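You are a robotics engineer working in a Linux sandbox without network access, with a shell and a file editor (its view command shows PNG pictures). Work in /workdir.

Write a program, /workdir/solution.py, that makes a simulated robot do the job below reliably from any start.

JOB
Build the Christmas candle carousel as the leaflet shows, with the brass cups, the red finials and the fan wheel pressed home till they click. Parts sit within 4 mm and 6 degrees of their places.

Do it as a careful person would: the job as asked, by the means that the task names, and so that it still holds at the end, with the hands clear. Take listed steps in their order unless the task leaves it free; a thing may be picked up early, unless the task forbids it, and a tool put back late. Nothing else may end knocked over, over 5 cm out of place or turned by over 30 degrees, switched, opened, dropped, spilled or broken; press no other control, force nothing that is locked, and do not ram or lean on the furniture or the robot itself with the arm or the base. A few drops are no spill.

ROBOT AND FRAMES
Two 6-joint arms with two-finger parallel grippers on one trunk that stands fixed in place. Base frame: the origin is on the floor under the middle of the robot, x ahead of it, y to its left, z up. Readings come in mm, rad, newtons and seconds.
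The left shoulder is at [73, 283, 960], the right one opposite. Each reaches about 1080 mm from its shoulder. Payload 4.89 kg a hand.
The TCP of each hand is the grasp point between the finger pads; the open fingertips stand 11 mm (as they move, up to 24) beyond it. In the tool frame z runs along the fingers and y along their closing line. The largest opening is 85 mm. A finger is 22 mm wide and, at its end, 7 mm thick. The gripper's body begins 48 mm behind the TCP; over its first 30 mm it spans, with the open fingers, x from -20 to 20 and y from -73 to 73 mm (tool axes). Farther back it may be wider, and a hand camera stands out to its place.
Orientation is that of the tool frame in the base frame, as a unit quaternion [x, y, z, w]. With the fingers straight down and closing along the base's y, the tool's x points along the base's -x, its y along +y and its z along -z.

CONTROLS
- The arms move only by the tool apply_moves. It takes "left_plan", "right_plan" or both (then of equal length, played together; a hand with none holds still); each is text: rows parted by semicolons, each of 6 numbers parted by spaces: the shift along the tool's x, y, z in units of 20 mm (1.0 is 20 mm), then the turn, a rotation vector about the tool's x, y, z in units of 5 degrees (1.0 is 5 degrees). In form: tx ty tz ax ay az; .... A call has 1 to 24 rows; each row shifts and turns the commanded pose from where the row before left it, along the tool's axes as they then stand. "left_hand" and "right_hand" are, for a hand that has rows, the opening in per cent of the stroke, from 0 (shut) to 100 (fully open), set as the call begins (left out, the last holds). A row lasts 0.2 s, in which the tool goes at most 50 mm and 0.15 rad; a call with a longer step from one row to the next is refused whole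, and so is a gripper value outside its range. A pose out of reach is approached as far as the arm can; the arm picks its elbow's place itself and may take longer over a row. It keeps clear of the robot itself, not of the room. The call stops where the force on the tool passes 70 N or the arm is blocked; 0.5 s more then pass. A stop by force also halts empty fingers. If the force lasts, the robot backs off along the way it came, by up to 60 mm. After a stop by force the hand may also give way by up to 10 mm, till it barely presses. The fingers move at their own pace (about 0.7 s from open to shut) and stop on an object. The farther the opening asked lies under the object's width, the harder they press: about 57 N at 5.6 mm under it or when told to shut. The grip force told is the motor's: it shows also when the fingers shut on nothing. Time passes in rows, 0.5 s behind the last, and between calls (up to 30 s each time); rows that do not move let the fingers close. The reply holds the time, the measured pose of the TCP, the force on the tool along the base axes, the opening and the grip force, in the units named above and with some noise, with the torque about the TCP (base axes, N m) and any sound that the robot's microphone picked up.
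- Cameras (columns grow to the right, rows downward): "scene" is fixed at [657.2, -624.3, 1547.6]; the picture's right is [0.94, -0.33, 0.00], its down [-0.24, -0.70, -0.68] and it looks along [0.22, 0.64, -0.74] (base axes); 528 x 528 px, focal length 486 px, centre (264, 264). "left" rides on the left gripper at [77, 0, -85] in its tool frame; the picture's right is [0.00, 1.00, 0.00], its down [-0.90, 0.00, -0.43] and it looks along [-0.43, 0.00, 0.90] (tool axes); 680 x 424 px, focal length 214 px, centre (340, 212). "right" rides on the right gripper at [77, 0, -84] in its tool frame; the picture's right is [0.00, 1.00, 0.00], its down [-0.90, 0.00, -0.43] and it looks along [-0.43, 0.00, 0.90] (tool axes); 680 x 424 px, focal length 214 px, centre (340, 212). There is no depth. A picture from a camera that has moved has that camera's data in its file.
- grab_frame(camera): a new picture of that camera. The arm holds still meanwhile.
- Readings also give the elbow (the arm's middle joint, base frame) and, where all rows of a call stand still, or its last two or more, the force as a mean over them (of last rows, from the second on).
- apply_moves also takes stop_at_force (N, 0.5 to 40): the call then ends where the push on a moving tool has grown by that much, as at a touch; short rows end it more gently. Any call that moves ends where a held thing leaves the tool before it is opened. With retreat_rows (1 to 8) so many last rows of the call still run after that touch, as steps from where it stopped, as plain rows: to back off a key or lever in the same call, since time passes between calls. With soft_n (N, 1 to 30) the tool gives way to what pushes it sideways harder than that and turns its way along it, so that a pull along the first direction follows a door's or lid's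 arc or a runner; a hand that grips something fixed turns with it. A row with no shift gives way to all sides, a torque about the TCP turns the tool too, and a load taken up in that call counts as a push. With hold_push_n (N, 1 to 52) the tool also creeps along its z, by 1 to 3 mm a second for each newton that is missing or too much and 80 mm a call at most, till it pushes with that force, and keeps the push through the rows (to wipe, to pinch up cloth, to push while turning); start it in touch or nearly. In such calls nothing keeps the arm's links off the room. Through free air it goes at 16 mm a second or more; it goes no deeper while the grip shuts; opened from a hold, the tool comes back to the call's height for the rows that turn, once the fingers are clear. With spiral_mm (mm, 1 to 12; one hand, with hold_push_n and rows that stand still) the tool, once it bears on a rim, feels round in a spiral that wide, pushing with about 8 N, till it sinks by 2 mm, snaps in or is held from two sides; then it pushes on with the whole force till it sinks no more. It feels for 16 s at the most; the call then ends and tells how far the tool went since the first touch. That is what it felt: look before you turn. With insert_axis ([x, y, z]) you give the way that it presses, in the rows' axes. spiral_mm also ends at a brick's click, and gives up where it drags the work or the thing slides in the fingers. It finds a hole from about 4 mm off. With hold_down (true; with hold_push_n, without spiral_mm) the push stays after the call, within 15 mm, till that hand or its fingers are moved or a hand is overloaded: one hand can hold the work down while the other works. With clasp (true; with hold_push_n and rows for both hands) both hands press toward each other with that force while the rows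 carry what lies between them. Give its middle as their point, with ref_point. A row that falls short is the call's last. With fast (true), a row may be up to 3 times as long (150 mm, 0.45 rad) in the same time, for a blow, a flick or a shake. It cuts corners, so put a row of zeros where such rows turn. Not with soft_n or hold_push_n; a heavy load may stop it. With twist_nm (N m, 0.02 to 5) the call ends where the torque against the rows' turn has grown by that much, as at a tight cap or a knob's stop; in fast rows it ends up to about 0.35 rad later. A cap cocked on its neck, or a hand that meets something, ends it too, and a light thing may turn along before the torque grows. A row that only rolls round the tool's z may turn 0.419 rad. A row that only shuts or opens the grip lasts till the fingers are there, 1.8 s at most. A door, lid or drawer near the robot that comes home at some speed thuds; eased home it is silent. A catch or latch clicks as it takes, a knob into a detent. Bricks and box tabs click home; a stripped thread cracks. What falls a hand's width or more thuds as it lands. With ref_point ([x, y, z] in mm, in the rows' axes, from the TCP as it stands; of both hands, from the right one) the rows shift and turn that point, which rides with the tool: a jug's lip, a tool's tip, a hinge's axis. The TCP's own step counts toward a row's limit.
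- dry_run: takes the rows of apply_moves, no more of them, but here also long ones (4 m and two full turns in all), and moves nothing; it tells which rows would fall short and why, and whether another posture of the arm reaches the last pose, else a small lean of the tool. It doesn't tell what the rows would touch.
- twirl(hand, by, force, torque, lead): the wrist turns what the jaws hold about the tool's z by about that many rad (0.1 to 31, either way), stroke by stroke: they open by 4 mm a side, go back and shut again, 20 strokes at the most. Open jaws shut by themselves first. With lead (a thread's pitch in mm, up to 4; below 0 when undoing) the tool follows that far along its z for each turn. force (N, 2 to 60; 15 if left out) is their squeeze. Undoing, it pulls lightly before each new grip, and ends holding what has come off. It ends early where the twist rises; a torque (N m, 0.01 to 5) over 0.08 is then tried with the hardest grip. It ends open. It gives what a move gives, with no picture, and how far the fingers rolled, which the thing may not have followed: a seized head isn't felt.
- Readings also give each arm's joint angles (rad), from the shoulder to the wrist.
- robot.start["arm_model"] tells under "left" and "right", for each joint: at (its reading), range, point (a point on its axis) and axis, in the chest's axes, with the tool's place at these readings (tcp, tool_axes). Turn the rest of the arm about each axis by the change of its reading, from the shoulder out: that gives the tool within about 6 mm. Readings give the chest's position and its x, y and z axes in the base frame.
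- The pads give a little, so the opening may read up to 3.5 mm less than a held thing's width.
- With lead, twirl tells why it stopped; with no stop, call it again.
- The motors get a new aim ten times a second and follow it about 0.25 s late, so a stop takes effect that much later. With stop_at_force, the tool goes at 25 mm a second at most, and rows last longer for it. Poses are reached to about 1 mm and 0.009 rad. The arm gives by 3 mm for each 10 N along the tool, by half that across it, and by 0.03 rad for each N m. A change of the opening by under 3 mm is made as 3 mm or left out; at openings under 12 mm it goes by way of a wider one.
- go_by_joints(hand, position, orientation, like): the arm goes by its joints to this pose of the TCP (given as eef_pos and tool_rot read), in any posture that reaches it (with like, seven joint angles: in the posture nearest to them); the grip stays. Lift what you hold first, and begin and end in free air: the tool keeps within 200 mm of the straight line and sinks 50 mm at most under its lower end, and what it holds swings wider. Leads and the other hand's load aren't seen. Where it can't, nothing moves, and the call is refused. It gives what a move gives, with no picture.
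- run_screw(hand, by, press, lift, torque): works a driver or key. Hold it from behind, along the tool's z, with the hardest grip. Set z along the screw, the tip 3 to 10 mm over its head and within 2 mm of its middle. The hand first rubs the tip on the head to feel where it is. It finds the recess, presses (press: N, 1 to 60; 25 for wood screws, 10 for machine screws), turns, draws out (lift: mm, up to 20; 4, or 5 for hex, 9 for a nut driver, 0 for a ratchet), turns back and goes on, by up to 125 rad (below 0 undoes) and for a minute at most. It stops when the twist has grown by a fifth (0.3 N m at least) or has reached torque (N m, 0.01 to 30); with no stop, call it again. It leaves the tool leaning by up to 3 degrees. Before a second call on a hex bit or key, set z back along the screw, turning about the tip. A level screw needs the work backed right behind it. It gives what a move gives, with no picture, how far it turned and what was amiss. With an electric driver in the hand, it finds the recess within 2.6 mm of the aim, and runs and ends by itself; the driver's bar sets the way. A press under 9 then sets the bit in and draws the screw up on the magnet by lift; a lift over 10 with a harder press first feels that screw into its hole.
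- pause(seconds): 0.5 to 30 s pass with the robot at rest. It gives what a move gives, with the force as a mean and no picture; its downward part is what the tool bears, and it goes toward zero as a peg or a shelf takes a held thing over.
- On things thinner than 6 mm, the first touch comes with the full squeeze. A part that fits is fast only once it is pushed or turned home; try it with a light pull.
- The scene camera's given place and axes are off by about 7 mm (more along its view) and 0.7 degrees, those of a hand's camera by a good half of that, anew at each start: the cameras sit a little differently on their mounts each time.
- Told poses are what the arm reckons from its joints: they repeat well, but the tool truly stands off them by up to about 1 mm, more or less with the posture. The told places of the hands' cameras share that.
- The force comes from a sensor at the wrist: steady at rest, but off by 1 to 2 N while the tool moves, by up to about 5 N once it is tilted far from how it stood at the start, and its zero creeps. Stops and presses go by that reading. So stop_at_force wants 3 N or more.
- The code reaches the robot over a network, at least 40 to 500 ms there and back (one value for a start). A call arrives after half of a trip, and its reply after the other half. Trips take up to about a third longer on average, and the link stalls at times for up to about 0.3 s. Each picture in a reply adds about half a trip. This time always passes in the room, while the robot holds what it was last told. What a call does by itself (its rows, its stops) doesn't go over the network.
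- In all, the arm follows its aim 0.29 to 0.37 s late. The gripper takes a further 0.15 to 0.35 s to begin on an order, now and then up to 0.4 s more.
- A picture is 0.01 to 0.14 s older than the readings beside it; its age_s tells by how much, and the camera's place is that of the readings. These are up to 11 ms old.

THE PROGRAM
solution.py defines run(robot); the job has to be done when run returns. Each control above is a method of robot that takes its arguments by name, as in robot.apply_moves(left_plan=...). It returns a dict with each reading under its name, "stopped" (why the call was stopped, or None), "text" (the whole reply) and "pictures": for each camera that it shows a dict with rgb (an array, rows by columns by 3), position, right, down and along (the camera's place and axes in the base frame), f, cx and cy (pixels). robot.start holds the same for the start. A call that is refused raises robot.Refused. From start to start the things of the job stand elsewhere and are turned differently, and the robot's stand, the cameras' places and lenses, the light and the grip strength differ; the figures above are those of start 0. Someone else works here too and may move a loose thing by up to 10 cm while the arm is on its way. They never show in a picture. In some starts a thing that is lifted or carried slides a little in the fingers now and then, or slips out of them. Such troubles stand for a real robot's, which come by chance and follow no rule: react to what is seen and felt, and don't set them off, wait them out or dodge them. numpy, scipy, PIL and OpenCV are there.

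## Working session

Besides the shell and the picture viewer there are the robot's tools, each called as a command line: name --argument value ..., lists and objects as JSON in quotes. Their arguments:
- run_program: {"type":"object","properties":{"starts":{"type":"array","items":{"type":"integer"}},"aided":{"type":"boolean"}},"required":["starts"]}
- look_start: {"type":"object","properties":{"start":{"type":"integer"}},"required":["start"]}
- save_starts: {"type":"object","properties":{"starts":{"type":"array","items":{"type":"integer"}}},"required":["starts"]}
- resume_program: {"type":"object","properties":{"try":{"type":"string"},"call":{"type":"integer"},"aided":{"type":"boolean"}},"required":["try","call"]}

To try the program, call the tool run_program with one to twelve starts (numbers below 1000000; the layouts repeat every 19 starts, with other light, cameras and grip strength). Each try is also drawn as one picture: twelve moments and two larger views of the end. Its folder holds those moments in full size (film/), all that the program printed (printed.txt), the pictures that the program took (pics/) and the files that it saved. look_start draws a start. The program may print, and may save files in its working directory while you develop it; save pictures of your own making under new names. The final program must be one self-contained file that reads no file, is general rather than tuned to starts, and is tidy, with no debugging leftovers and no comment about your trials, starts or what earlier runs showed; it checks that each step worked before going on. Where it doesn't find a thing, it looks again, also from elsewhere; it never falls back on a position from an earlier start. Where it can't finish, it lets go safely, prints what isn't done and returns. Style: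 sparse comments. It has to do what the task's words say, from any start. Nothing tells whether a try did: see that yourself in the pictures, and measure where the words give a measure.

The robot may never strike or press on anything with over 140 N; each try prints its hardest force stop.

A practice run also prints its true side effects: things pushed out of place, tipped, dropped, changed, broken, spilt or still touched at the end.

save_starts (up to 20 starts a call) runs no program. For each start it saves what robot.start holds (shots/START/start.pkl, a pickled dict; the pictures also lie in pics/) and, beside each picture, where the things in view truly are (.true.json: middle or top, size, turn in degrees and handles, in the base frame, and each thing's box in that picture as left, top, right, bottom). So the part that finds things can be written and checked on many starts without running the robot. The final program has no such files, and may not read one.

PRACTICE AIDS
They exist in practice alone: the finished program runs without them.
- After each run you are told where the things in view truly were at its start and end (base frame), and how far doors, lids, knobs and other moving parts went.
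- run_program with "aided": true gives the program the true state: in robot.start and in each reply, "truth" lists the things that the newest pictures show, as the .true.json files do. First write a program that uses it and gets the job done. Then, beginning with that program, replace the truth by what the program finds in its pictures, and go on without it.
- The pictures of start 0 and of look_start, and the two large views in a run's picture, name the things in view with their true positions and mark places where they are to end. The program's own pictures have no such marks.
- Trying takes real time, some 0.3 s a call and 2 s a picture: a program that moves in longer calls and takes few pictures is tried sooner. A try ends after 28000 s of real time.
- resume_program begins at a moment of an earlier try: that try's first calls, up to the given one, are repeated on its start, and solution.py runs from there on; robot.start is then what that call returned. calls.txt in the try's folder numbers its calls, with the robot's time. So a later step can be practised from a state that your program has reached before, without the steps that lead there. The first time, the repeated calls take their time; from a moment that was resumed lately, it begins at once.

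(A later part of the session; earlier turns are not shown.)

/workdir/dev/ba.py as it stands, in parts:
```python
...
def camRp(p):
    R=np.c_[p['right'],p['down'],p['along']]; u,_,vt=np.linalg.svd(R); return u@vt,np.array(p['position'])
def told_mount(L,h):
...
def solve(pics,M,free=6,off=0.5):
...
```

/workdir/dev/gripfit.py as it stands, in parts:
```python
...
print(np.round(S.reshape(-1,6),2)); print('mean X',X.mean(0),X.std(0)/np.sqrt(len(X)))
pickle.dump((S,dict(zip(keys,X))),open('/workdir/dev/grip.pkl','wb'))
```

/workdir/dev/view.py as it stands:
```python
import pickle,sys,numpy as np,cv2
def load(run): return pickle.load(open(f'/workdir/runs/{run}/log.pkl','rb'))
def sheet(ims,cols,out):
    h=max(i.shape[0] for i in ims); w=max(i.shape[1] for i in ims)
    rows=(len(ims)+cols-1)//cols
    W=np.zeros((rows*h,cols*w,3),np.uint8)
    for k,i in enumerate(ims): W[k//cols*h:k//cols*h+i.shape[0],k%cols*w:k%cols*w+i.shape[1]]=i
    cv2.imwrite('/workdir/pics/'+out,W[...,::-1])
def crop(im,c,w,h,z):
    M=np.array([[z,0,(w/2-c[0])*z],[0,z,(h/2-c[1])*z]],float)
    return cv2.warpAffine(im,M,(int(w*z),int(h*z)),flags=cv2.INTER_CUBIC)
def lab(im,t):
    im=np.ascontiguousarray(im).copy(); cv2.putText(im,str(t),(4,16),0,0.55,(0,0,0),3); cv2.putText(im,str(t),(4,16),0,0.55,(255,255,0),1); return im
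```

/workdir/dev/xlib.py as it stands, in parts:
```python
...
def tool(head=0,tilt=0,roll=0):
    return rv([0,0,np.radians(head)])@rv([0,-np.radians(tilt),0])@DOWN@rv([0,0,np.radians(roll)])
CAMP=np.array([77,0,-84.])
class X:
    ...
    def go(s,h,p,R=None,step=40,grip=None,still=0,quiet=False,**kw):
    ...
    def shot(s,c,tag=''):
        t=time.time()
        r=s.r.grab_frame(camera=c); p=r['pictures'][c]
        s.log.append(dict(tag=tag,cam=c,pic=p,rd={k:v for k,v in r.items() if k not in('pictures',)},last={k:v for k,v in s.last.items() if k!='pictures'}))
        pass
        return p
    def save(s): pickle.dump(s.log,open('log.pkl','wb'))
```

```bash
cd /workdir/dev; cat > p0_head.py <<'E'
"""Builds the candle carousel in the leaflet's order. Lengths are in mm, angles in rad."""
import itertools
import math

import cv2
import numpy as np
from scipy.ndimage import gaussian_filter1d
from scipy.spatial.transform import Rotation

HANDS = ("left", "right")
UP = np.array([0.0, 0.0, 1.0])
DEG = math.pi / 180


class Trouble(Exception):
    """A step did not work out."""


def note(*words):
    pass


def norm(v):
    return float(np.linalg.norm(v))


def unit(v):
    return np.asarray(v, float) / max(norm(v), 1e-9)


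def turn(rotvec):
    return cv2.Rodrigues(np.asarray(rotvec, float))[0]


def rotvec(R):
    return Rotation.from_matrix(R).as_rotvec()


def spin(angle):
    c, s = math.cos(angle), math.sin(angle)
    return np.array([[c, -s, 0], [s, c, 0], [0, 0, 1.0]])


def level(angle):
    return np.array([math.cos(angle), math.sin(angle), 0.0])


def bearing(v):
    return math.atan2(v[1], v[0])


def wrap(angle, period=2 * math.pi):
    return (angle + period / 2) % period - period / 2


def between(a, b):
    return math.acos(np.clip(unit(a) @ unit(b), -1, 1))


def swing(a, b):
    """The least rotation that takes direction a to direction b."""
    axis = np.cross(a, b)
    if norm(axis) < 1e-9:
        axis = np.cross(a, [0.3, 0.5, 0.8])
    return turn(unit(axis) * between(a, b))


class Pose:
    def __init__(self, p, R=None):
        self.p = np.array(p, float)
        self.R = np.eye(3) if R is None else np.array(R, float)

    def __mul__(self, other):
        return Pose(self.p + self.R @ other.p, self.R @ other.R)

    def inv(self):
        return Pose(-self.p @ self.R, self.R.T)

    def out(self, points):
        return np.asarray(points, float) @ self.R.T + self.p

    def into(self, points):
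        return (np.asarray(points, float) - self.p) @ self.R

    def moved(self, shift):
        return Pose(self.p + shift, self.R)

    def toward(self, other, share):
        return Pose(self.p + share * (other.p - self.p), self.R @ turn(share * rotvec(self.R.T @ other.R)))

    @property
    def axis(self):
        return self.R[:, 2]
E
cat > vis0.py <<'E'
from p0_head import *
import pickle
from view import *
np.set_printoptions(precision=2,suppress=True,linewidth=170)
a=25.5*DEG
MOUNT=Pose([77,0,-84],np.c_[[0,1,0],[-np.cos(a),0,-np.sin(a)],[-np.sin(a),0,np.cos(a)]])
S=pickle.load(open('/workdir/dev/grip.pkl','rb'))[0]
def told(p):
    R=np.c_[p['right'],p['down'],p['along']]; u,_,vt=np.linalg.svd(R); return Pose(p['position'],u@vt)
def pr(C,P):
    q=C.into(P); return q[...,:2]/q[...,2:]*213.7+[339.5,211.5]
def calib(ims):
    g=np.median([cv2.cvtColor(i,cv2.COLOR_RGB2GRAY) for i in ims],0).astype(np.float32)
    T=np.linspace(0,1,9); A=S[:,:1]+(S[:,1:]-S[:,:1])*T[None,:,None]; D=np.repeat(S[:,1:]-S[:,:1],9,1); m=np.array([1,-1,1])
    P=np.r_[A,A*m].reshape(-1,3); D=np.r_[D,-D*m].reshape(-1,3)
    cam=lambda x:MOUNT*Pose(x[:3],turn(x[3:6]*DEG))
    samp=lambda im,u:cv2.remap(im,u[...,0].astype(np.float32),u[...,1].astype(np.float32),cv2.INTER_LINEAR,borderMode=cv2.BORDER_REPLICATE)
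    def un(x):
        u=pr(cam(x),P); t=pr(cam(x),P+D*.01)-u; t/=np.linalg.norm(t,axis=1)[:,None]; return u,np.c_[t[:,1],-t[:,0]],t
    gs=cv2.GaussianBlur(np.log(g+20),(0,0),2); best=None
    for x in itertools.product(np.arange(-9,9.1,1.5),np.arange(-9,9.1,1.5),np.arange(-18,18.1,3)):
        x=np.r_[x,0,0,0,0]; u,n,t=un(x); sc=(samp(gs,(u+3*n)[None])-samp(gs,(u-3*n)[None])).sum()
        if best is None or sc>best[0]: best=sc,x
    x=best[1]
    for r in (6,4,2,2):
        u,n,t=un(x); o=np.arange(-r-2,r+2.01,.25)
        p=np.mean([samp(g,u[:,None]+n[:,None]*o[None,:,None]+t[:,None]*k) for k in(-1,0,1)],0)
        d=gaussian_filter1d(p,3,axis=1,order=1)[:,8:-8]; o=o[8:-8]; i=d[:,1:-1].argmax(1)+1; k=np.arange(len(i))
        a,b,c=d[k,i-1],d[k,i],d[k,i+1]; off=o[i]+0.25*np.clip((a-c)/(2*(a-2*b+c)-1e-9),-1,1); q=u+n*off[:,None]; ok=(b>1.5)&(u[:,1]<420)&(u[:,0]>3)&(u[:,0]<676)
        from scipy.optimize import least_squares
        x=least_squares(lambda x:np.r_[(((pr(cam(x),P)-q)*n).sum(1)+x[6])*ok,x[3:6]*0.5],x,loss='cauchy',f_scale=0.4 if r<5 else 1.5).x
    return Pose(x[:3],turn(x[3:6]*DEG)),x
def ortho(im,C,O,U,V,w,h,res):
    a,b=np.meshgrid((np.arange(int(w*res))-w*res/2)/res,(np.arange(int(h*res))-h*res/2)/res)
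    u=pr(C,np.array(O)+a[...,None]*U+b[...,None]*V).astype(np.float32)
    return cv2.remap(im,u[...,0],u[...,1],cv2.INTER_CUBIC)
def ray(C,uv): return unit(C.R@np.r_[(np.array(uv)-[339.5,211.5])/213.7,1])
def onz(C,uv,z):
    d=ray(C,uv); return C.p+d*(z-C.p[2])/d[2]
def tri(obs):
    A=np.zeros((3,3));b=np.zeros(3)
    for C,uv in obs:
        d=ray(C,uv); M=np.eye(3)-np.outer(d,d); A+=M; b+=M@C.p
    X=np.linalg.solve(A,b); return X,[pr(C,X)-uv for C,uv in obs]
E
cat > t1.py <<'E'
from vis0 import *
def blob(im,C,P):
    o=ortho(im,C,P,np.array([1,0,0]),np.array([0,1,0]),24,24,6).astype(float).sum(2)
    bg=np.median(o); lo=o.min()
    if lo>0.6*bg or bg<90: return None
    w=np.clip((0.7*bg+0.3*lo-o)/(0.4*(bg-lo)),0,1); n,l=cv2.connectedComponents((w>0).astype(np.uint8)); w*=l==l[np.unravel_index(o.argmin(),o.shape)]
    if w[0].any() or w[-1].any() or w[:,0].any() or w[:,-1].any(): return None
    yy,xx=np.mgrid[:144,:144]; c=np.array([(w*xx).sum(),(w*yy).sum()])/w.sum()
    return pr(C,P+np.r_[(c-72)/6,0]),2*np.sqrt(w.sum()/np.pi)/6
import sys
for run in ['004_start20','004_start21','004_start23','004_start28','005_start34']:
    L=load(run); T=[t for e in L for t in e['rd']['truth'] if t['name']=='carousel base'][0]
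    B=Pose(T['centre'],spin(T['yaw']*DEG))
    loc=[(0,0),(80,0),(-80,0)]+[(sx*52,sy*66) for sx in(1,-1) for sy in (1,-1)]
    for h in HANDS:
        E=[e for e in L if e['cam']==h]; D,x=calib([e['pic']['rgb'] for e in E])
        for mode in(0,1):
            out=[];rs=[];ds=[]
            for l in loc:
                obs=[];d=[]
                for e in E:
                    C=told(e['pic'])
                    if mode: C=Pose(e['last'][h+'_eef_pos'],(C*MOUNT.inv()).R)*MOUNT
                    C=C*D; P=B.out([*l,9.2]); u=pr(C,P)
                    if not(10<u[0]<670 and 10<u[1]<400): continue
                    b=blob(e['pic']['rgb'],C,P)
                    if b: obs.append((C,b[0])); d.append(b[1])
                if len(obs)>=3:
                    X,r=tri(obs); out.append(B.into(X)); rs+=r; ds.append(np.median(d))
            print(run[-2:],h[0],mode,'rms %.2f'%(1.48*np.median(np.abs(rs))),np.round(out,1).tolist(),np.array(ds) if mode else '')
E
python3 t1.py
```

```text
20 l 0 rms 0.30 [[0.6, -0.1, 10.5], [80.0, -0.2, 10.7], [-79.0, 0.9, 10.1], [49.3, 69.2, 10.7], [48.5, -68.5, 10.5], [-47.3, 69.8, 10.1], [-47.5, -68.0, 10.0]] 
20 l 1 rms 0.25 [[0.1, -0.1, 10.3], [79.9, -0.0, 10.2], [-79.5, 0.9, 9.8], [48.9, 69.3, 10.4], [48.8, -68.3, 9.7], [-47.7, 70.1, 9.7], [-48.1, -68.1, 9.8]] [ 7.86 11.06 11.68  7.91  7.61  7.52  7.74]
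20 r 0 rms 0.22 [[-0.5, 0.4, 10.4], [79.6, 0.2, 10.6], [-78.9, 0.9, 11.4], [47.2, 70.1, 9.4], [48.3, -68.5, 11.0], [-49.7, 70.9, 9.3], [-49.3, -67.5, 10.0]] 
20 r 1 rms 0.33 [[0.8, 0.2, 10.3], [80.3, 0.3, 10.0], [-78.1, 0.7, 11.0], [47.4, 70.4, 8.9], [49.8, -68.8, 11.2], [-47.5, 70.4, 10.0], [-48.2, -67.7, 9.8]] [ 7.84 10.76 10.69  7.65  6.79  7.58  7.36]
21 l 0 rms 0.26 [[-0.2, 1.0, 9.0], [79.6, 1.5, 9.1], [-79.8, 0.8, 8.6], [46.9, 69.9, 9.5], [48.6, -67.3, 9.1], [-48.7, 69.9, 8.9], [-47.7, -67.8, 8.7]] 
21 l 1 rms 0.21 [[-0.7, 0.4, 9.3], [79.4, 1.2, 9.1], [-80.3, 0.1, 9.0], [46.3, 69.2, 9.9], [48.3, -67.8, 9.2], [-49.3, 69.1, 9.3], [-48.1, -68.4, 9.1]] [ 8.54 12.16 12.26  8.11  8.38  8.27  8.29]
21 r 0 rms 0.22 [[-0.1, -1.0, 9.5], [80.2, -0.3, 9.7], [-79.3, -1.5, 10.1], [47.7, 69.0, 9.6], [48.8, -69.0, 9.9], [-48.2, 68.2, 9.8], [-47.6, -69.8, 9.7]] 
21 r 1 rms 0.21 [[0.1, -0.1, 9.0], [80.4, 0.6, 9.2], [-78.9, -0.6, 9.8], [47.9, 69.9, 9.1], [48.9, -68.1, 9.4], [-48.4, 69.1, 8.6], [-47.4, -69.0, 9.3]] [ 7.51 10.14 10.36  7.84  6.92  7.25  7.06]
23 l 0 rms 0.16 [[0.2, 0.1, 9.5], [80.3, 0.1, 9.2], [-79.7, 0.6, 9.2], [48.4, 69.1, 9.7], [48.3, -68.5, 9.5], [-47.7, 69.5, 9.4], [-48.0, -68.4, 9.2]] 
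23 l 1 rms 0.27 [[-0.1, 0.6, 9.2], [80.3, 0.5, 9.0], [-80.2, 1.0, 9.0], [48.5, 69.9, 9.3], [48.0, -68.2, 9.5], [-48.0, 70.0, 9.1], [-48.4, -68.0, 9.0]] [ 8.06 11.6  11.54  7.94  7.7   7.59  8.11]
23 r 0 rms 0.21 [[-1.6, -0.9, 9.4], [78.6, -0.4, 9.0], [-81.0, -0.5, 9.6], [47.2, 68.3, 9.6], [47.2, -69.4, 9.6], [-48.2, 67.7, 10.5], [-49.1, -69.3, 9.6]] 
23 r 1 rms 0.22 [[-0.1, -0.7, 9.6], [79.6, -0.2, 8.6], [-79.9, -0.2, 9.5], [48.4, 68.5, 9.4], [48.3, -69.3, 9.6], [-46.5, 67.7, 10.7], [-48.0, -69.1, 9.5]] [ 8.   11.23 10.83  7.61  7.73  7.67  7.51]
28 l 0 rms 0.19 [[0.9, -0.6, 9.5], [80.5, -1.2, 10.1], [-78.9, -0.0, 9.0], [48.4, 67.3, 10.6], [48.6, -69.5, 9.9], [-47.3, 68.8, 9.3], [-47.1, -68.9, 8.9]] 
28 l 1 rms 0.15 [[0.9, 0.2, 9.6], [80.4, -0.3, 10.2], [-79.0, 0.7, 9.2], [48.4, 68.2, 10.7], [48.7, -68.6, 9.8], [-47.3, 69.8, 9.1], [-47.2, -68.2, 9.1]] [ 8.3  11.93 11.75  8.43  7.83  7.88  8.26]
28 r 0 rms 0.20 [[-0.1, 1.0, 9.9], [79.7, 0.9, 9.8], [-79.0, 0.7, 10.5], [47.7, 69.9, 9.5], [48.2, -67.6, 10.0], [-46.3, 69.7, 11.0], [-48.2, -67.8, 9.9]] 
28 r 1 rms 0.14 [[-0.0, 0.1, 8.9], [80.0, -0.0, 8.8], [-79.6, 0.1, 9.1], [48.1, 69.1, 8.7], [48.3, -68.5, 8.8], [-45.7, 68.7, 10.5], [-48.3, -68.7, 8.7]] [ 8.37 12.11 11.51  7.75  8.04  7.78  7.64]
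34 l 0 rms 0.15 [[1.0, -0.2, 9.4], [81.3, -0.1, 9.0], [-79.1, -0.0, 9.2], [48.6, 68.6, 9.9], [49.5, -68.7, 9.0], [-47.2, 69.2, 9.0], [-47.2, -69.0, 9.1]] 
34 l 1 rms 0.15 [[0.3, 0.2, 9.7], [80.7, 0.2, 9.4], [-79.8, 0.3, 9.6], [48.0, 68.9, 10.2], [48.7, -68.5, 9.5], [-47.7, 69.7, 9.2], [-47.9, -68.7, 9.6]] [ 8.81 11.54 12.23  8.23  7.75  8.09  8.14]
34 r 0 rms 0.17 [[-1.7, -2.1, 8.9], [78.3, -1.7, 8.7], [-80.9, -2.0, 9.4], [47.4, 66.6, 10.0], [47.1, -70.4, 9.6], [-48.3, 66.8, 10.0], [-49.0, -71.0, 9.8]] 
34 r 1 rms 0.22 [[-0.5, -2.2, 8.5], [79.5, -1.8, 8.3], [-79.7, -2.1, 9.1], [48.3, 66.5, 9.5], [48.3, -70.5, 9.3], [-47.1, 66.7, 9.6], [-47.7, -71.1, 9.5]] [ 7.22 10.25 10.11  7.63  6.98  6.99  7.36]
```

```bash
cd /workdir/dev; cat >> vis0.py <<'E'
def cams(L,open_only=True):
    out={}
    for h in HANDS:
        E=[e for e in L if e['cam']==h]
        if not E: continue
        D,x=calib([e['pic']['rgb'] for e in E if e['last'][h+'_width']>84])
        off=np.median([(told(e['pic'])*MOUNT.inv()).p-e['last'][h+'_eef_pos'] for e in E],0)
        for e in E: e['C']=told(e['pic']).moved(-off)*D; e['T']=(told(e['pic'])*MOUNT.inv()).moved(-off); e['im']=e['pic']['rgb']
def side(e,O,w,h,res,ax=UP,step=5,gain=1.0):
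    O=np.array(O,float); U=unit(np.cross(O-e['C'].p,ax)); im=ortho(e['im'],e['C'],O+ax*(h/2-5),U,-ax,w,h,res)
    im=(255*np.clip(im/255.*gain,0,1)**0.75).astype(np.uint8)
    for z in range(0,int(h-5),step):
        y=int((h-5-z)*res); cv2.line(im,(0,y),(10,y),(255,0,255),1); cv2.putText(im,str(z),(12,y+4),0,0.4,(255,0,255),1)
        for r in range(-int(w/2)//5*5,int(w/2),5): cv2.circle(im,(int((r+w/2)*res),y),1,(0,0,255) if r else (255,0,0),-1)
    return im
E
cat > t2.py <<'E'
from vis0 import *
L=load('002_start4'); cams(L)
ims=[side(L[9],[601,367,740],40,75,11),side(L[11],[629,-338,740],40,75,11),side(L[13],[640,-5,740],50,75,11)]
sheet(ims,3,'a.png')
ims=[side(L[10],[699,388,747],40,160,6),side(L[9],[699,388,747],40,160,6),side(L[12],[759,-219,744],40,160,6),side(L[17],[923,-324,740],110,190,5,step=10)]
cv2.imwrite('../pics/b.png',np.hstack([i[:950] for i in ims])[...,::-1])
E
python3 t2.py
```

```text
(no output)
```

View /workdir/pics/a.png

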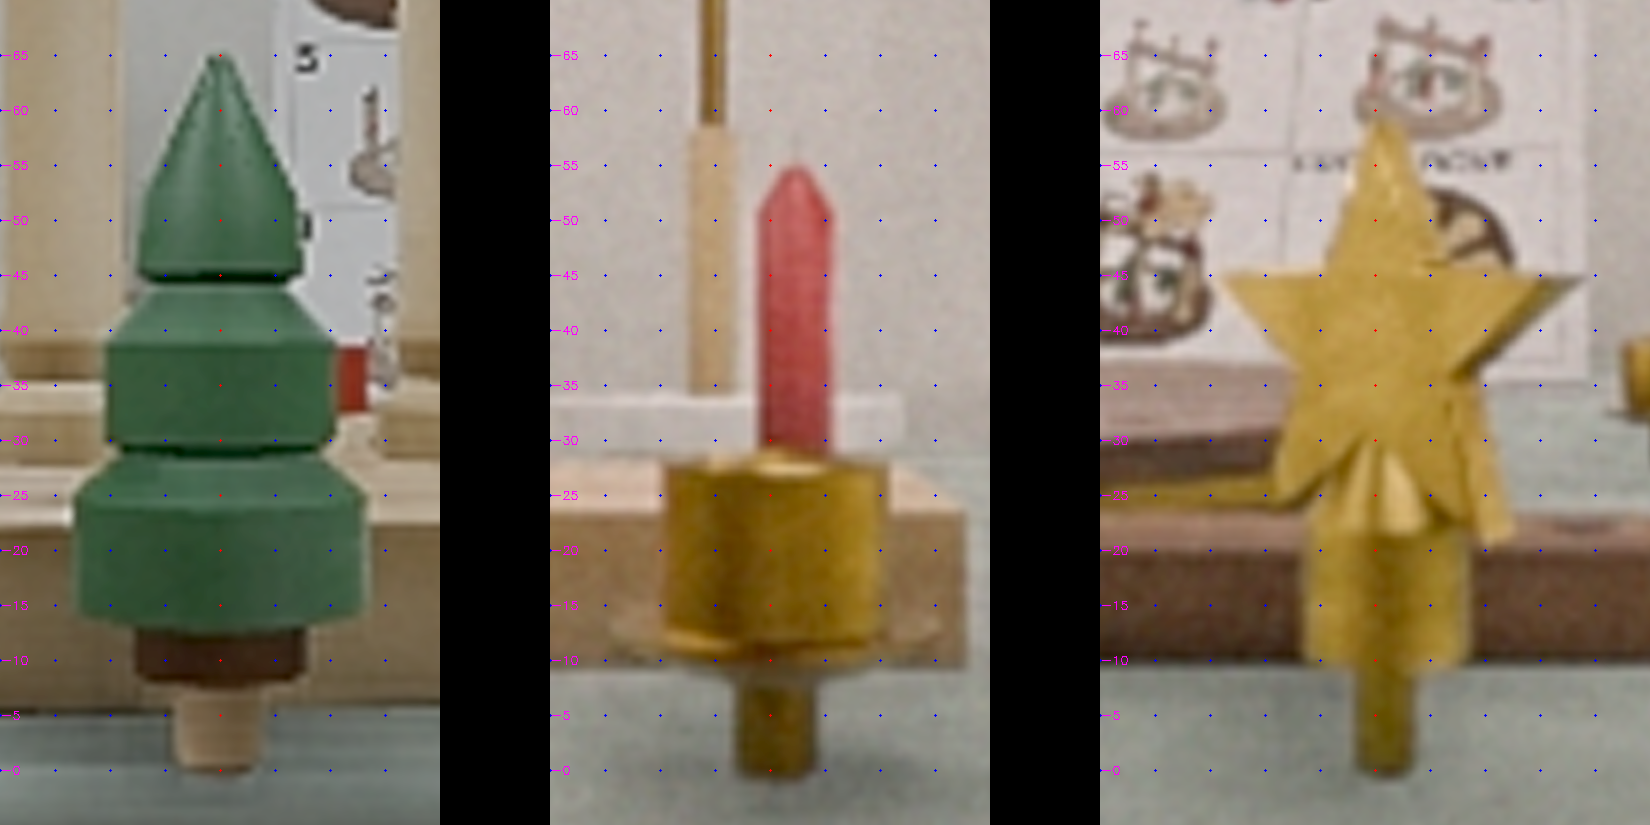

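View /workdir/pics/b.png

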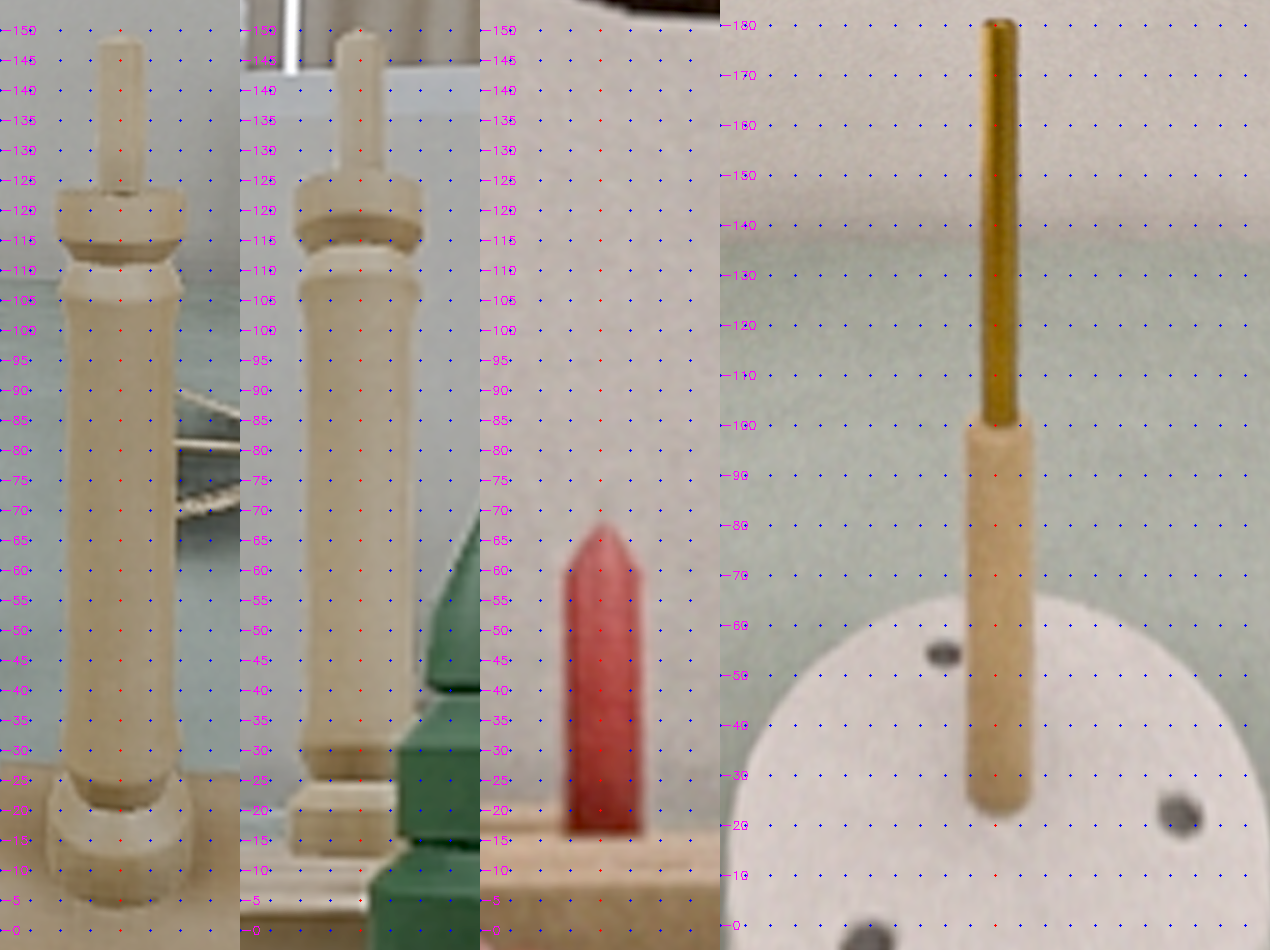

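```bash
cd /workdir/dev; cat > t3.py <<'E'
from vis0 import *
L=load('002_start4'); cams(L)
f=lambda u,v:(679-u,423-v)
print(tri([(L[8]['C'],f(342,171.6)),(L[7]['C'],f(341,227.5)),(L[6]['C'],f(19,166.5))]))
E
python3 t3.py
cat > e4.py <<'E'
def run(robot):
    x=X(robot)
    o={'left':'right','right':'left'}
    def viewer(h):
        s=1 if h=='left' else -1
        R=tool(-55*s,64.5); c=np.array([590,130*s,930.]); x.go(h,c-R@CAMP,R,quiet=True,grip=100)
        return c,R@np.array([-.43,0,.903])
    def park(h): x.go(h,[560,420 if h=='left' else -420,1020],tool(),quiet=True)
    def show(h,p,R,grip,tag,zs,dist=200):
        x.go(h,[p[0],p[1],980],R,grip=grip,quiet=True); x.go(h,np.add(p,[0,0,30]),quiet=True); x.go(h,p,step=15,quiet=True); x.go(h,p,grip=0,still=4)
        x.go(h,np.add(p,[0,0,30]),step=15,quiet=True); x.shot(h,tag+' held'); x.go(h,[p[0]-20,p[1],max(980,p[2]+100)],quiet=True)
        q=c+d*dist
        x.go(h,[q[0],q[1],max(980,p[2]+100)],quiet=True)
        for z in zs:
            x.go(h,[q[0],q[1],z],quiet=True); x.shot(o[h],tag)
        x.go(h,[p[0]-20,p[1],max(980,p[2]+100)],quiet=True); x.go(h,np.add(p,[0,0,30]),quiet=True); x.go(h,np.add(p,[0,0,.5]),step=10,stop_at_force=8); x.go(h,x.cmd[h][0],grip=grip,still=3,quiet=True); x.go(h,[p[0],p[1],max(980,p[2]+70)],quiet=True)
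    for k in range(3):
        x.go('left',[600+40*k,420-50*k,1020],quiet=True); x.shot('left'); x.go('right',[600+40*k,-420+50*k,1020],quiet=True); x.shot('right')
    park('right'); c,d=viewer('left')
    q=c+d*330
    for ro,g in ((55,100),(-35,100),(-35,0),(55,0)):
        x.go('right',[q[0],q[1],850],tool(0,0,ro),grip=g,quiet=True); x.shot('left','grip%d'%ro)
    x.go('right',[q[0],q[1],1000],quiet=True)
    show('right',[923,-324,900],tool(0,15),40,'tt',[1070,1030,960],230)
    show('right',[759,-219,808],tool(0,0),50,'candle',[980,1010])
    show('right',[629,-338,776],tool(0,0),50,'cup',[960,930,900,1000])
    show('right',[641,-192,765],tool(0,0,22),50,'finial',[945,900])
    park('right'); park('left'); c,d=viewer('right')
    show('left',[699,388,872],tool(0,0,90),50,'pillar',[1050,980])
    show('left',[FANX,FANY,FANZ+8],tool(0,0),70,'fan',[970,1020,900],240)
    park('left'); park('right')
    x.go('right',[690,0,830],tool(0,0,90),quiet=True,grip=100); x.shot('right','bar')
    x.save()
E
```

```text
(array([918.77, 332.77, 774.17]), [array([ 0.57, -0.21]), array([-0.39,  0.19]), array([ 0.16, -0.1 ])])
```

```bash
cd /workdir; sed -i 's/\[FANX,FANY,FANZ+8\]/[918.8,332.8,780]/' dev/e4.py; cat dev/xlib.py dev/e4.py > solution.py
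```

```text
(no output)
```

run_program --starts '[4]'

```text
start 4: the program ran to its end; ended at 225 s after 140 calls; force stops 1, the hardest at 70 N; side effects: none; picture: runs/006_start4/film.png
truly, at the start (base frame, mm): carousel base middle [828.0, 85.0, 750.0], turned -88.0 degrees; turntable middle [923.0, -324.0, 831.0], turned 111.0 degrees; fir tree middle [601.0, 367.0, 772.0], turned 67.0 degrees; fir tree middle [770.0, 464.0, 772.0], turned 129.0 degrees; fir tree middle [666.0, 70.0, 772.0], turned -63.0 degrees; pillar middle [699.0, 388.0, 821.0], turned -86.0 degrees; pillar middle [703.0, 328.0, 821.0], turned -86.0 degrees; cross bar middle [690.0, 50.0, 747.0], turned -90.0 degrees; candle middle [759.0, -157.0, 778.0], turned -90.0 degrees; candle middle [759.0, -219.0, 778.0], turned -90.0 degrees; candle middle [759.0, -281.0, 778.0], turned -90.0 degrees; candle middle [759.0, -343.0, 778.0], turned -90.0 degrees; star middle [640.0, -5.0, 770.0], turned 54.0 degrees; finial middle [688.0, 505.0, 750.0], turned 105.0 degrees; finial middle [641.0, -192.0, 750.0], turned -112.0 degrees; candle cup middle [629.0, -338.0, 754.0], turned 12.0 degrees
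truly, at the end (base frame, mm): carousel base middle [828.0, 85.0, 750.0], turned -88.0 degrees; turntable middle [923.0, -324.0, 831.0], turned 110.0 degrees; fir tree middle [601.0, 367.0, 772.0], turned 67.0 degrees; fir tree middle [770.0, 464.0, 772.0], turned 129.0 degrees; fir tree middle [666.0, 70.0, 772.0], turned -63.0 degrees; pillar middle [699.0, 389.0, 821.0], turned -85.0 degrees; pillar middle [703.0, 328.0, 821.0], turned -87.0 degrees; cross bar middle [690.0, 50.0, 747.0], turned -90.0 degrees; candle middle [759.0, -157.0, 778.0], turned -90.0 degrees; star middle [640.0, -5.0, 770.0], turned 54.0 degrees; finial middle [688.0, 505.0, 750.0], turned 105.0 degrees; finial middle [643.0, -192.0, 750.0], turned -22.0 degrees; candle cup middle [853.0, -70.0, 754.0], turned 108.0 degrees; fan wheel middle [918.0, 334.0, 758.0], turned 0.0 degrees; candle block middle [730.0, -250.0, 750.0], turned -90.0 degrees; turntable rest middle [900.0, -185.0, 749.0], turned -90.0 degrees
go right [ 923. -324.  900.] err [-0.3 -0.3 -0.2] [-0.26 -0.06  0.2 ] F [-0.7, -0.7, 0.6] w 8.0 60.6 None t 41.6 [] 2.2s
go right [ 923.  -324.   900.5] err [0.2 0.1 0.2] [-0.13 -0.06  0.1 ] F [-0.8, 0.2, -0.8] w 8.0 60.0 None t 58.5 [] 2.0s
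go right [ 759. -219.  808.] err [ 0.1  0.3 -0.3] [-0.23 -0.11  0.11] F [0.0, -0.6, 0.0] w 14.0 60.5 None t 69.5 [] 2.1s
go right [ 759.  -219.   808.5] err [ 0.  -0.5  0.2] [0.   0.11 0.11] F [0.3, -0.3, 0.5] w 14.0 60.5 None t 83.5 [] 2.2s
go right [ 629. -338.  776.] err [ 0.5 -0.1  2.6] [0.   0.11 0.11] F [-1.4, -0.6, 5.7] w 20.5 61.0 stopped in row 1 (right hand): the force on the tool passed its limit at 70 N (the readings are from after the stop); the commanded pose is now the measured one t 94.1 [] 1.2s
go right [ 629.  -338.   776.5] err [-0.2  0.   2. ] [ 0.   -0.11  0.  ] F [0.2, -0.4, 1.6] w 20.5 60.6 stopped in row 3 (right hand): the force on the tool changed by as much as was asked; the commanded pose now lies on the row's line, as far along as the tool got t 115.3 [] 2.9s
go right [ 641. -192.  765.] err [-0.1 -0.1 -0.3] [ 0.11 -0.02 -0.01] F [0.4, -0.3, 0.9] w 26.8 60.6 None t 127.1 [] 2.1s
go right [ 641.  -192.   765.5] err [0.1 0.3 0. ] [ 0.11 -0.02 -0.01] F [0.0, -0.3, 0.4] w 26.8 60.7 None t 141.8 [] 2.6s
go left [699. 388. 872.] err [-1.1 -0.2  1.8] [0.08 0.08 0.32] F [-1.1, 0.1, 0.5] w 21.5 60.5 None t 163.1 [] 2.1s
go left [699.  388.  872.5] err [-1.4  0.3  1.9] [0.08 0.08 0.32] F [-0.6, -0.1, 0.1] w 21.5 61.0 None t 178.8 [] 2.0s
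go left [918.8 332.8 780. ] err [-0.7  0.6  1.5] [0.23 0.   0.11] F [-0.9, 0.3, 0.1] w 32.0 60.4 None t 191.4 [] 2.1s
go left [918.8 332.8 780.5] err [-1.6  1.   2.5] [0.23 0.   0.11] F [-0.9, -0.3, -0.1] w 32.0 60.8 None t 209.3 [] 1.9s
```

```bash
cd /workdir/dev; python3 -c "
from view import *
L=load('006_start4')
print([(i,e['tag']) for i,e in enumerate(L)])
g=lambda im:(255*(im/255.)**0.75).astype(np.uint8)
sheet([lab(g(e['pic']['rgb'][::-1,::-1])[:,140:540],str(i)+e['tag']) for i,e in enumerate(L) if i>5 and i not in(7,9,13,16,20,23,27)],5,'a.png')
"
```

```text
[(0, ''), (1, ''), (2, ''), (3, ''), (4, ''), (5, ''), (6, 'grip55'), (7, 'grip-35'), (8, 'grip-35'), (9, 'grip55'), (10, 'tt held'), (11, 'tt'), (12, 'tt'), (13, 'tt'), (14, 'candle held'), (15, 'candle'), (16, 'candle'), (17, 'cup held'), (18, 'cup'), (19, 'cup'), (20, 'cup'), (21, 'cup'), (22, 'finial held'), (23, 'finial'), (24, 'finial'), (25, 'pillar held'), (26, 'pillar'), (27, 'pillar'), (28, 'fan held'), (29, 'fan'), (30, 'fan'), (31, 'fan'), (32, 'bar')]
```

View /workdir/pics/a.png

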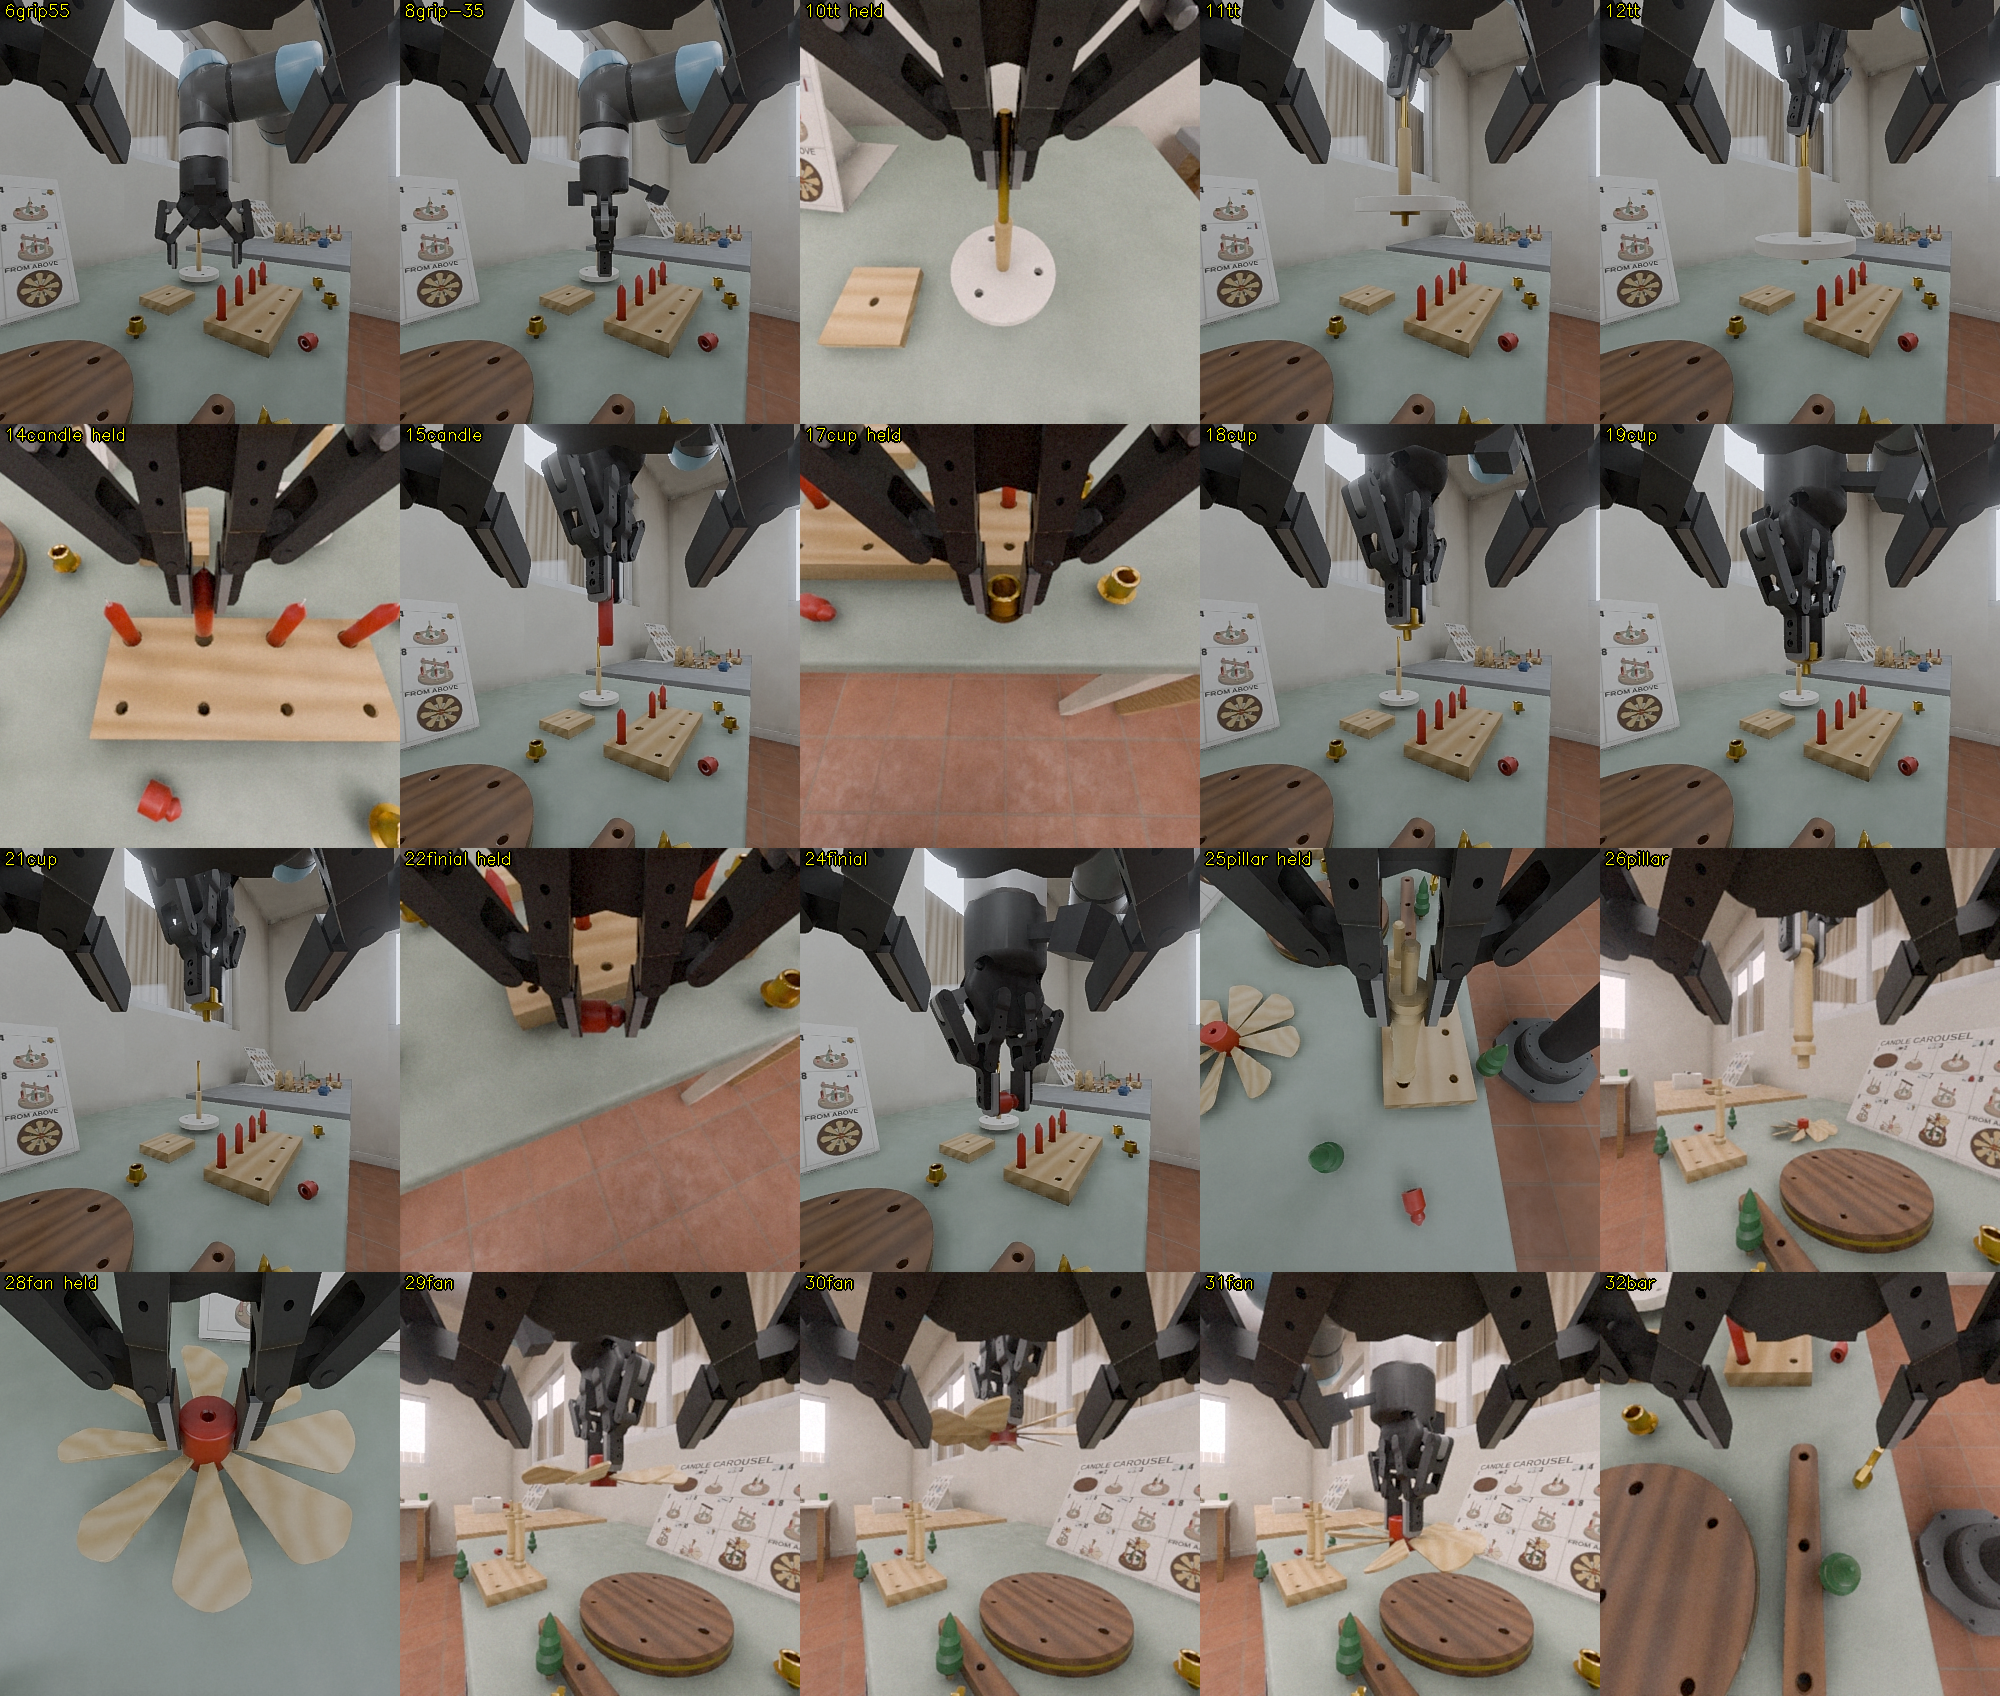

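```bash
cd /workdir/dev; cat > t4.py <<'E'
from vis0 import *
L=load('006_start4'); cams(L)
def tp(e,h): return Pose(e['last'][h+'_eef_pos'],Rotation.from_quat(e['last'][h+'_tool_rot']).as_matrix())
ims=[]
for i in (6,8,7,9):
    T=tp(L[i],'right'); ims.append(side(L[i],T.p-[0,0,30],240 if i<7 or i==9 else 240,260,2,step=20,gain=2))
    print(T.into(L[i]['C'].p))
sheet(ims,4,'a.png')
ims=[side(L[11],tp(L[11],'right').p-[0,0,160],116,60,7),side(L[26],tp(L[26],'left').p-[0,0,126.8],40,60,7),side(L[16],tp(L[16],'right').p-[0,0,64],40,60,7)]
ims2=[side(L[29],tp(L[29],'left').p-[0,0,41.5],220,60,5),side(L[19],tp(L[19],'right').p-[0,0,38.6],40,42,7)]
W=np.zeros((420+300,1380,3),np.uint8); a=np.hstack(ims); W[:420,:a.shape[1]]=a; W[420:,:1100]=ims2[0]; W[420:714,1100:]=ims2[1]
sheet([W],1,'b.png')
X=np.array([1.,0,0]);Y=np.array([0,1.,0])
def top(e,O,w,h,res,step=10):
    im=ortho(e['im'],e['C'],O,Y,X,w,h,res); im=(255*(im/255.)**0.7).astype(np.uint8)
    for a in range(-int(w/2)//step*step,int(w/2),step):
        for b in range(-int(h/2)//step*step,int(h/2),step): cv2.circle(im,(int((a+w/2)*res),int((b+h/2)*res)),1,(0,0,255) if a and b else (255,0,0),-1)
    return im
L2=load('002_start4'); cams(L2)
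W=np.zeros((900,1500,3),np.uint8)
W[:200,:1000]=top(L[32],[690,50,754],200,40,5); W[200:860,:660]=top(L2[8],[918.8,332.8,748],220,220,3)
W[200:800,660:1260]=top(L2[17],[923,-324,768],120,120,5); W[:240,1260:]=top(L2[8],[918.8,332.8,775],40,40,6,5)
W[240:480,1260:]=top(L2[14],[641,-192,750],40,40,6,5); W[480:720,1260:]=top(L[32],[690,50,754],40,40,6,5); W[:240,1010:1250]=top(L2[15],[629,-338,769],40,40,6,5)
sheet([W],1,'c.png')
E
python3 t4.py
```

```text
[326.94   3.38 -78.5 ]
[ -4.45 327.38 -76.19]
[ -4.45 327.38 -76.19]
[326.64   3.19 -77.31]
```

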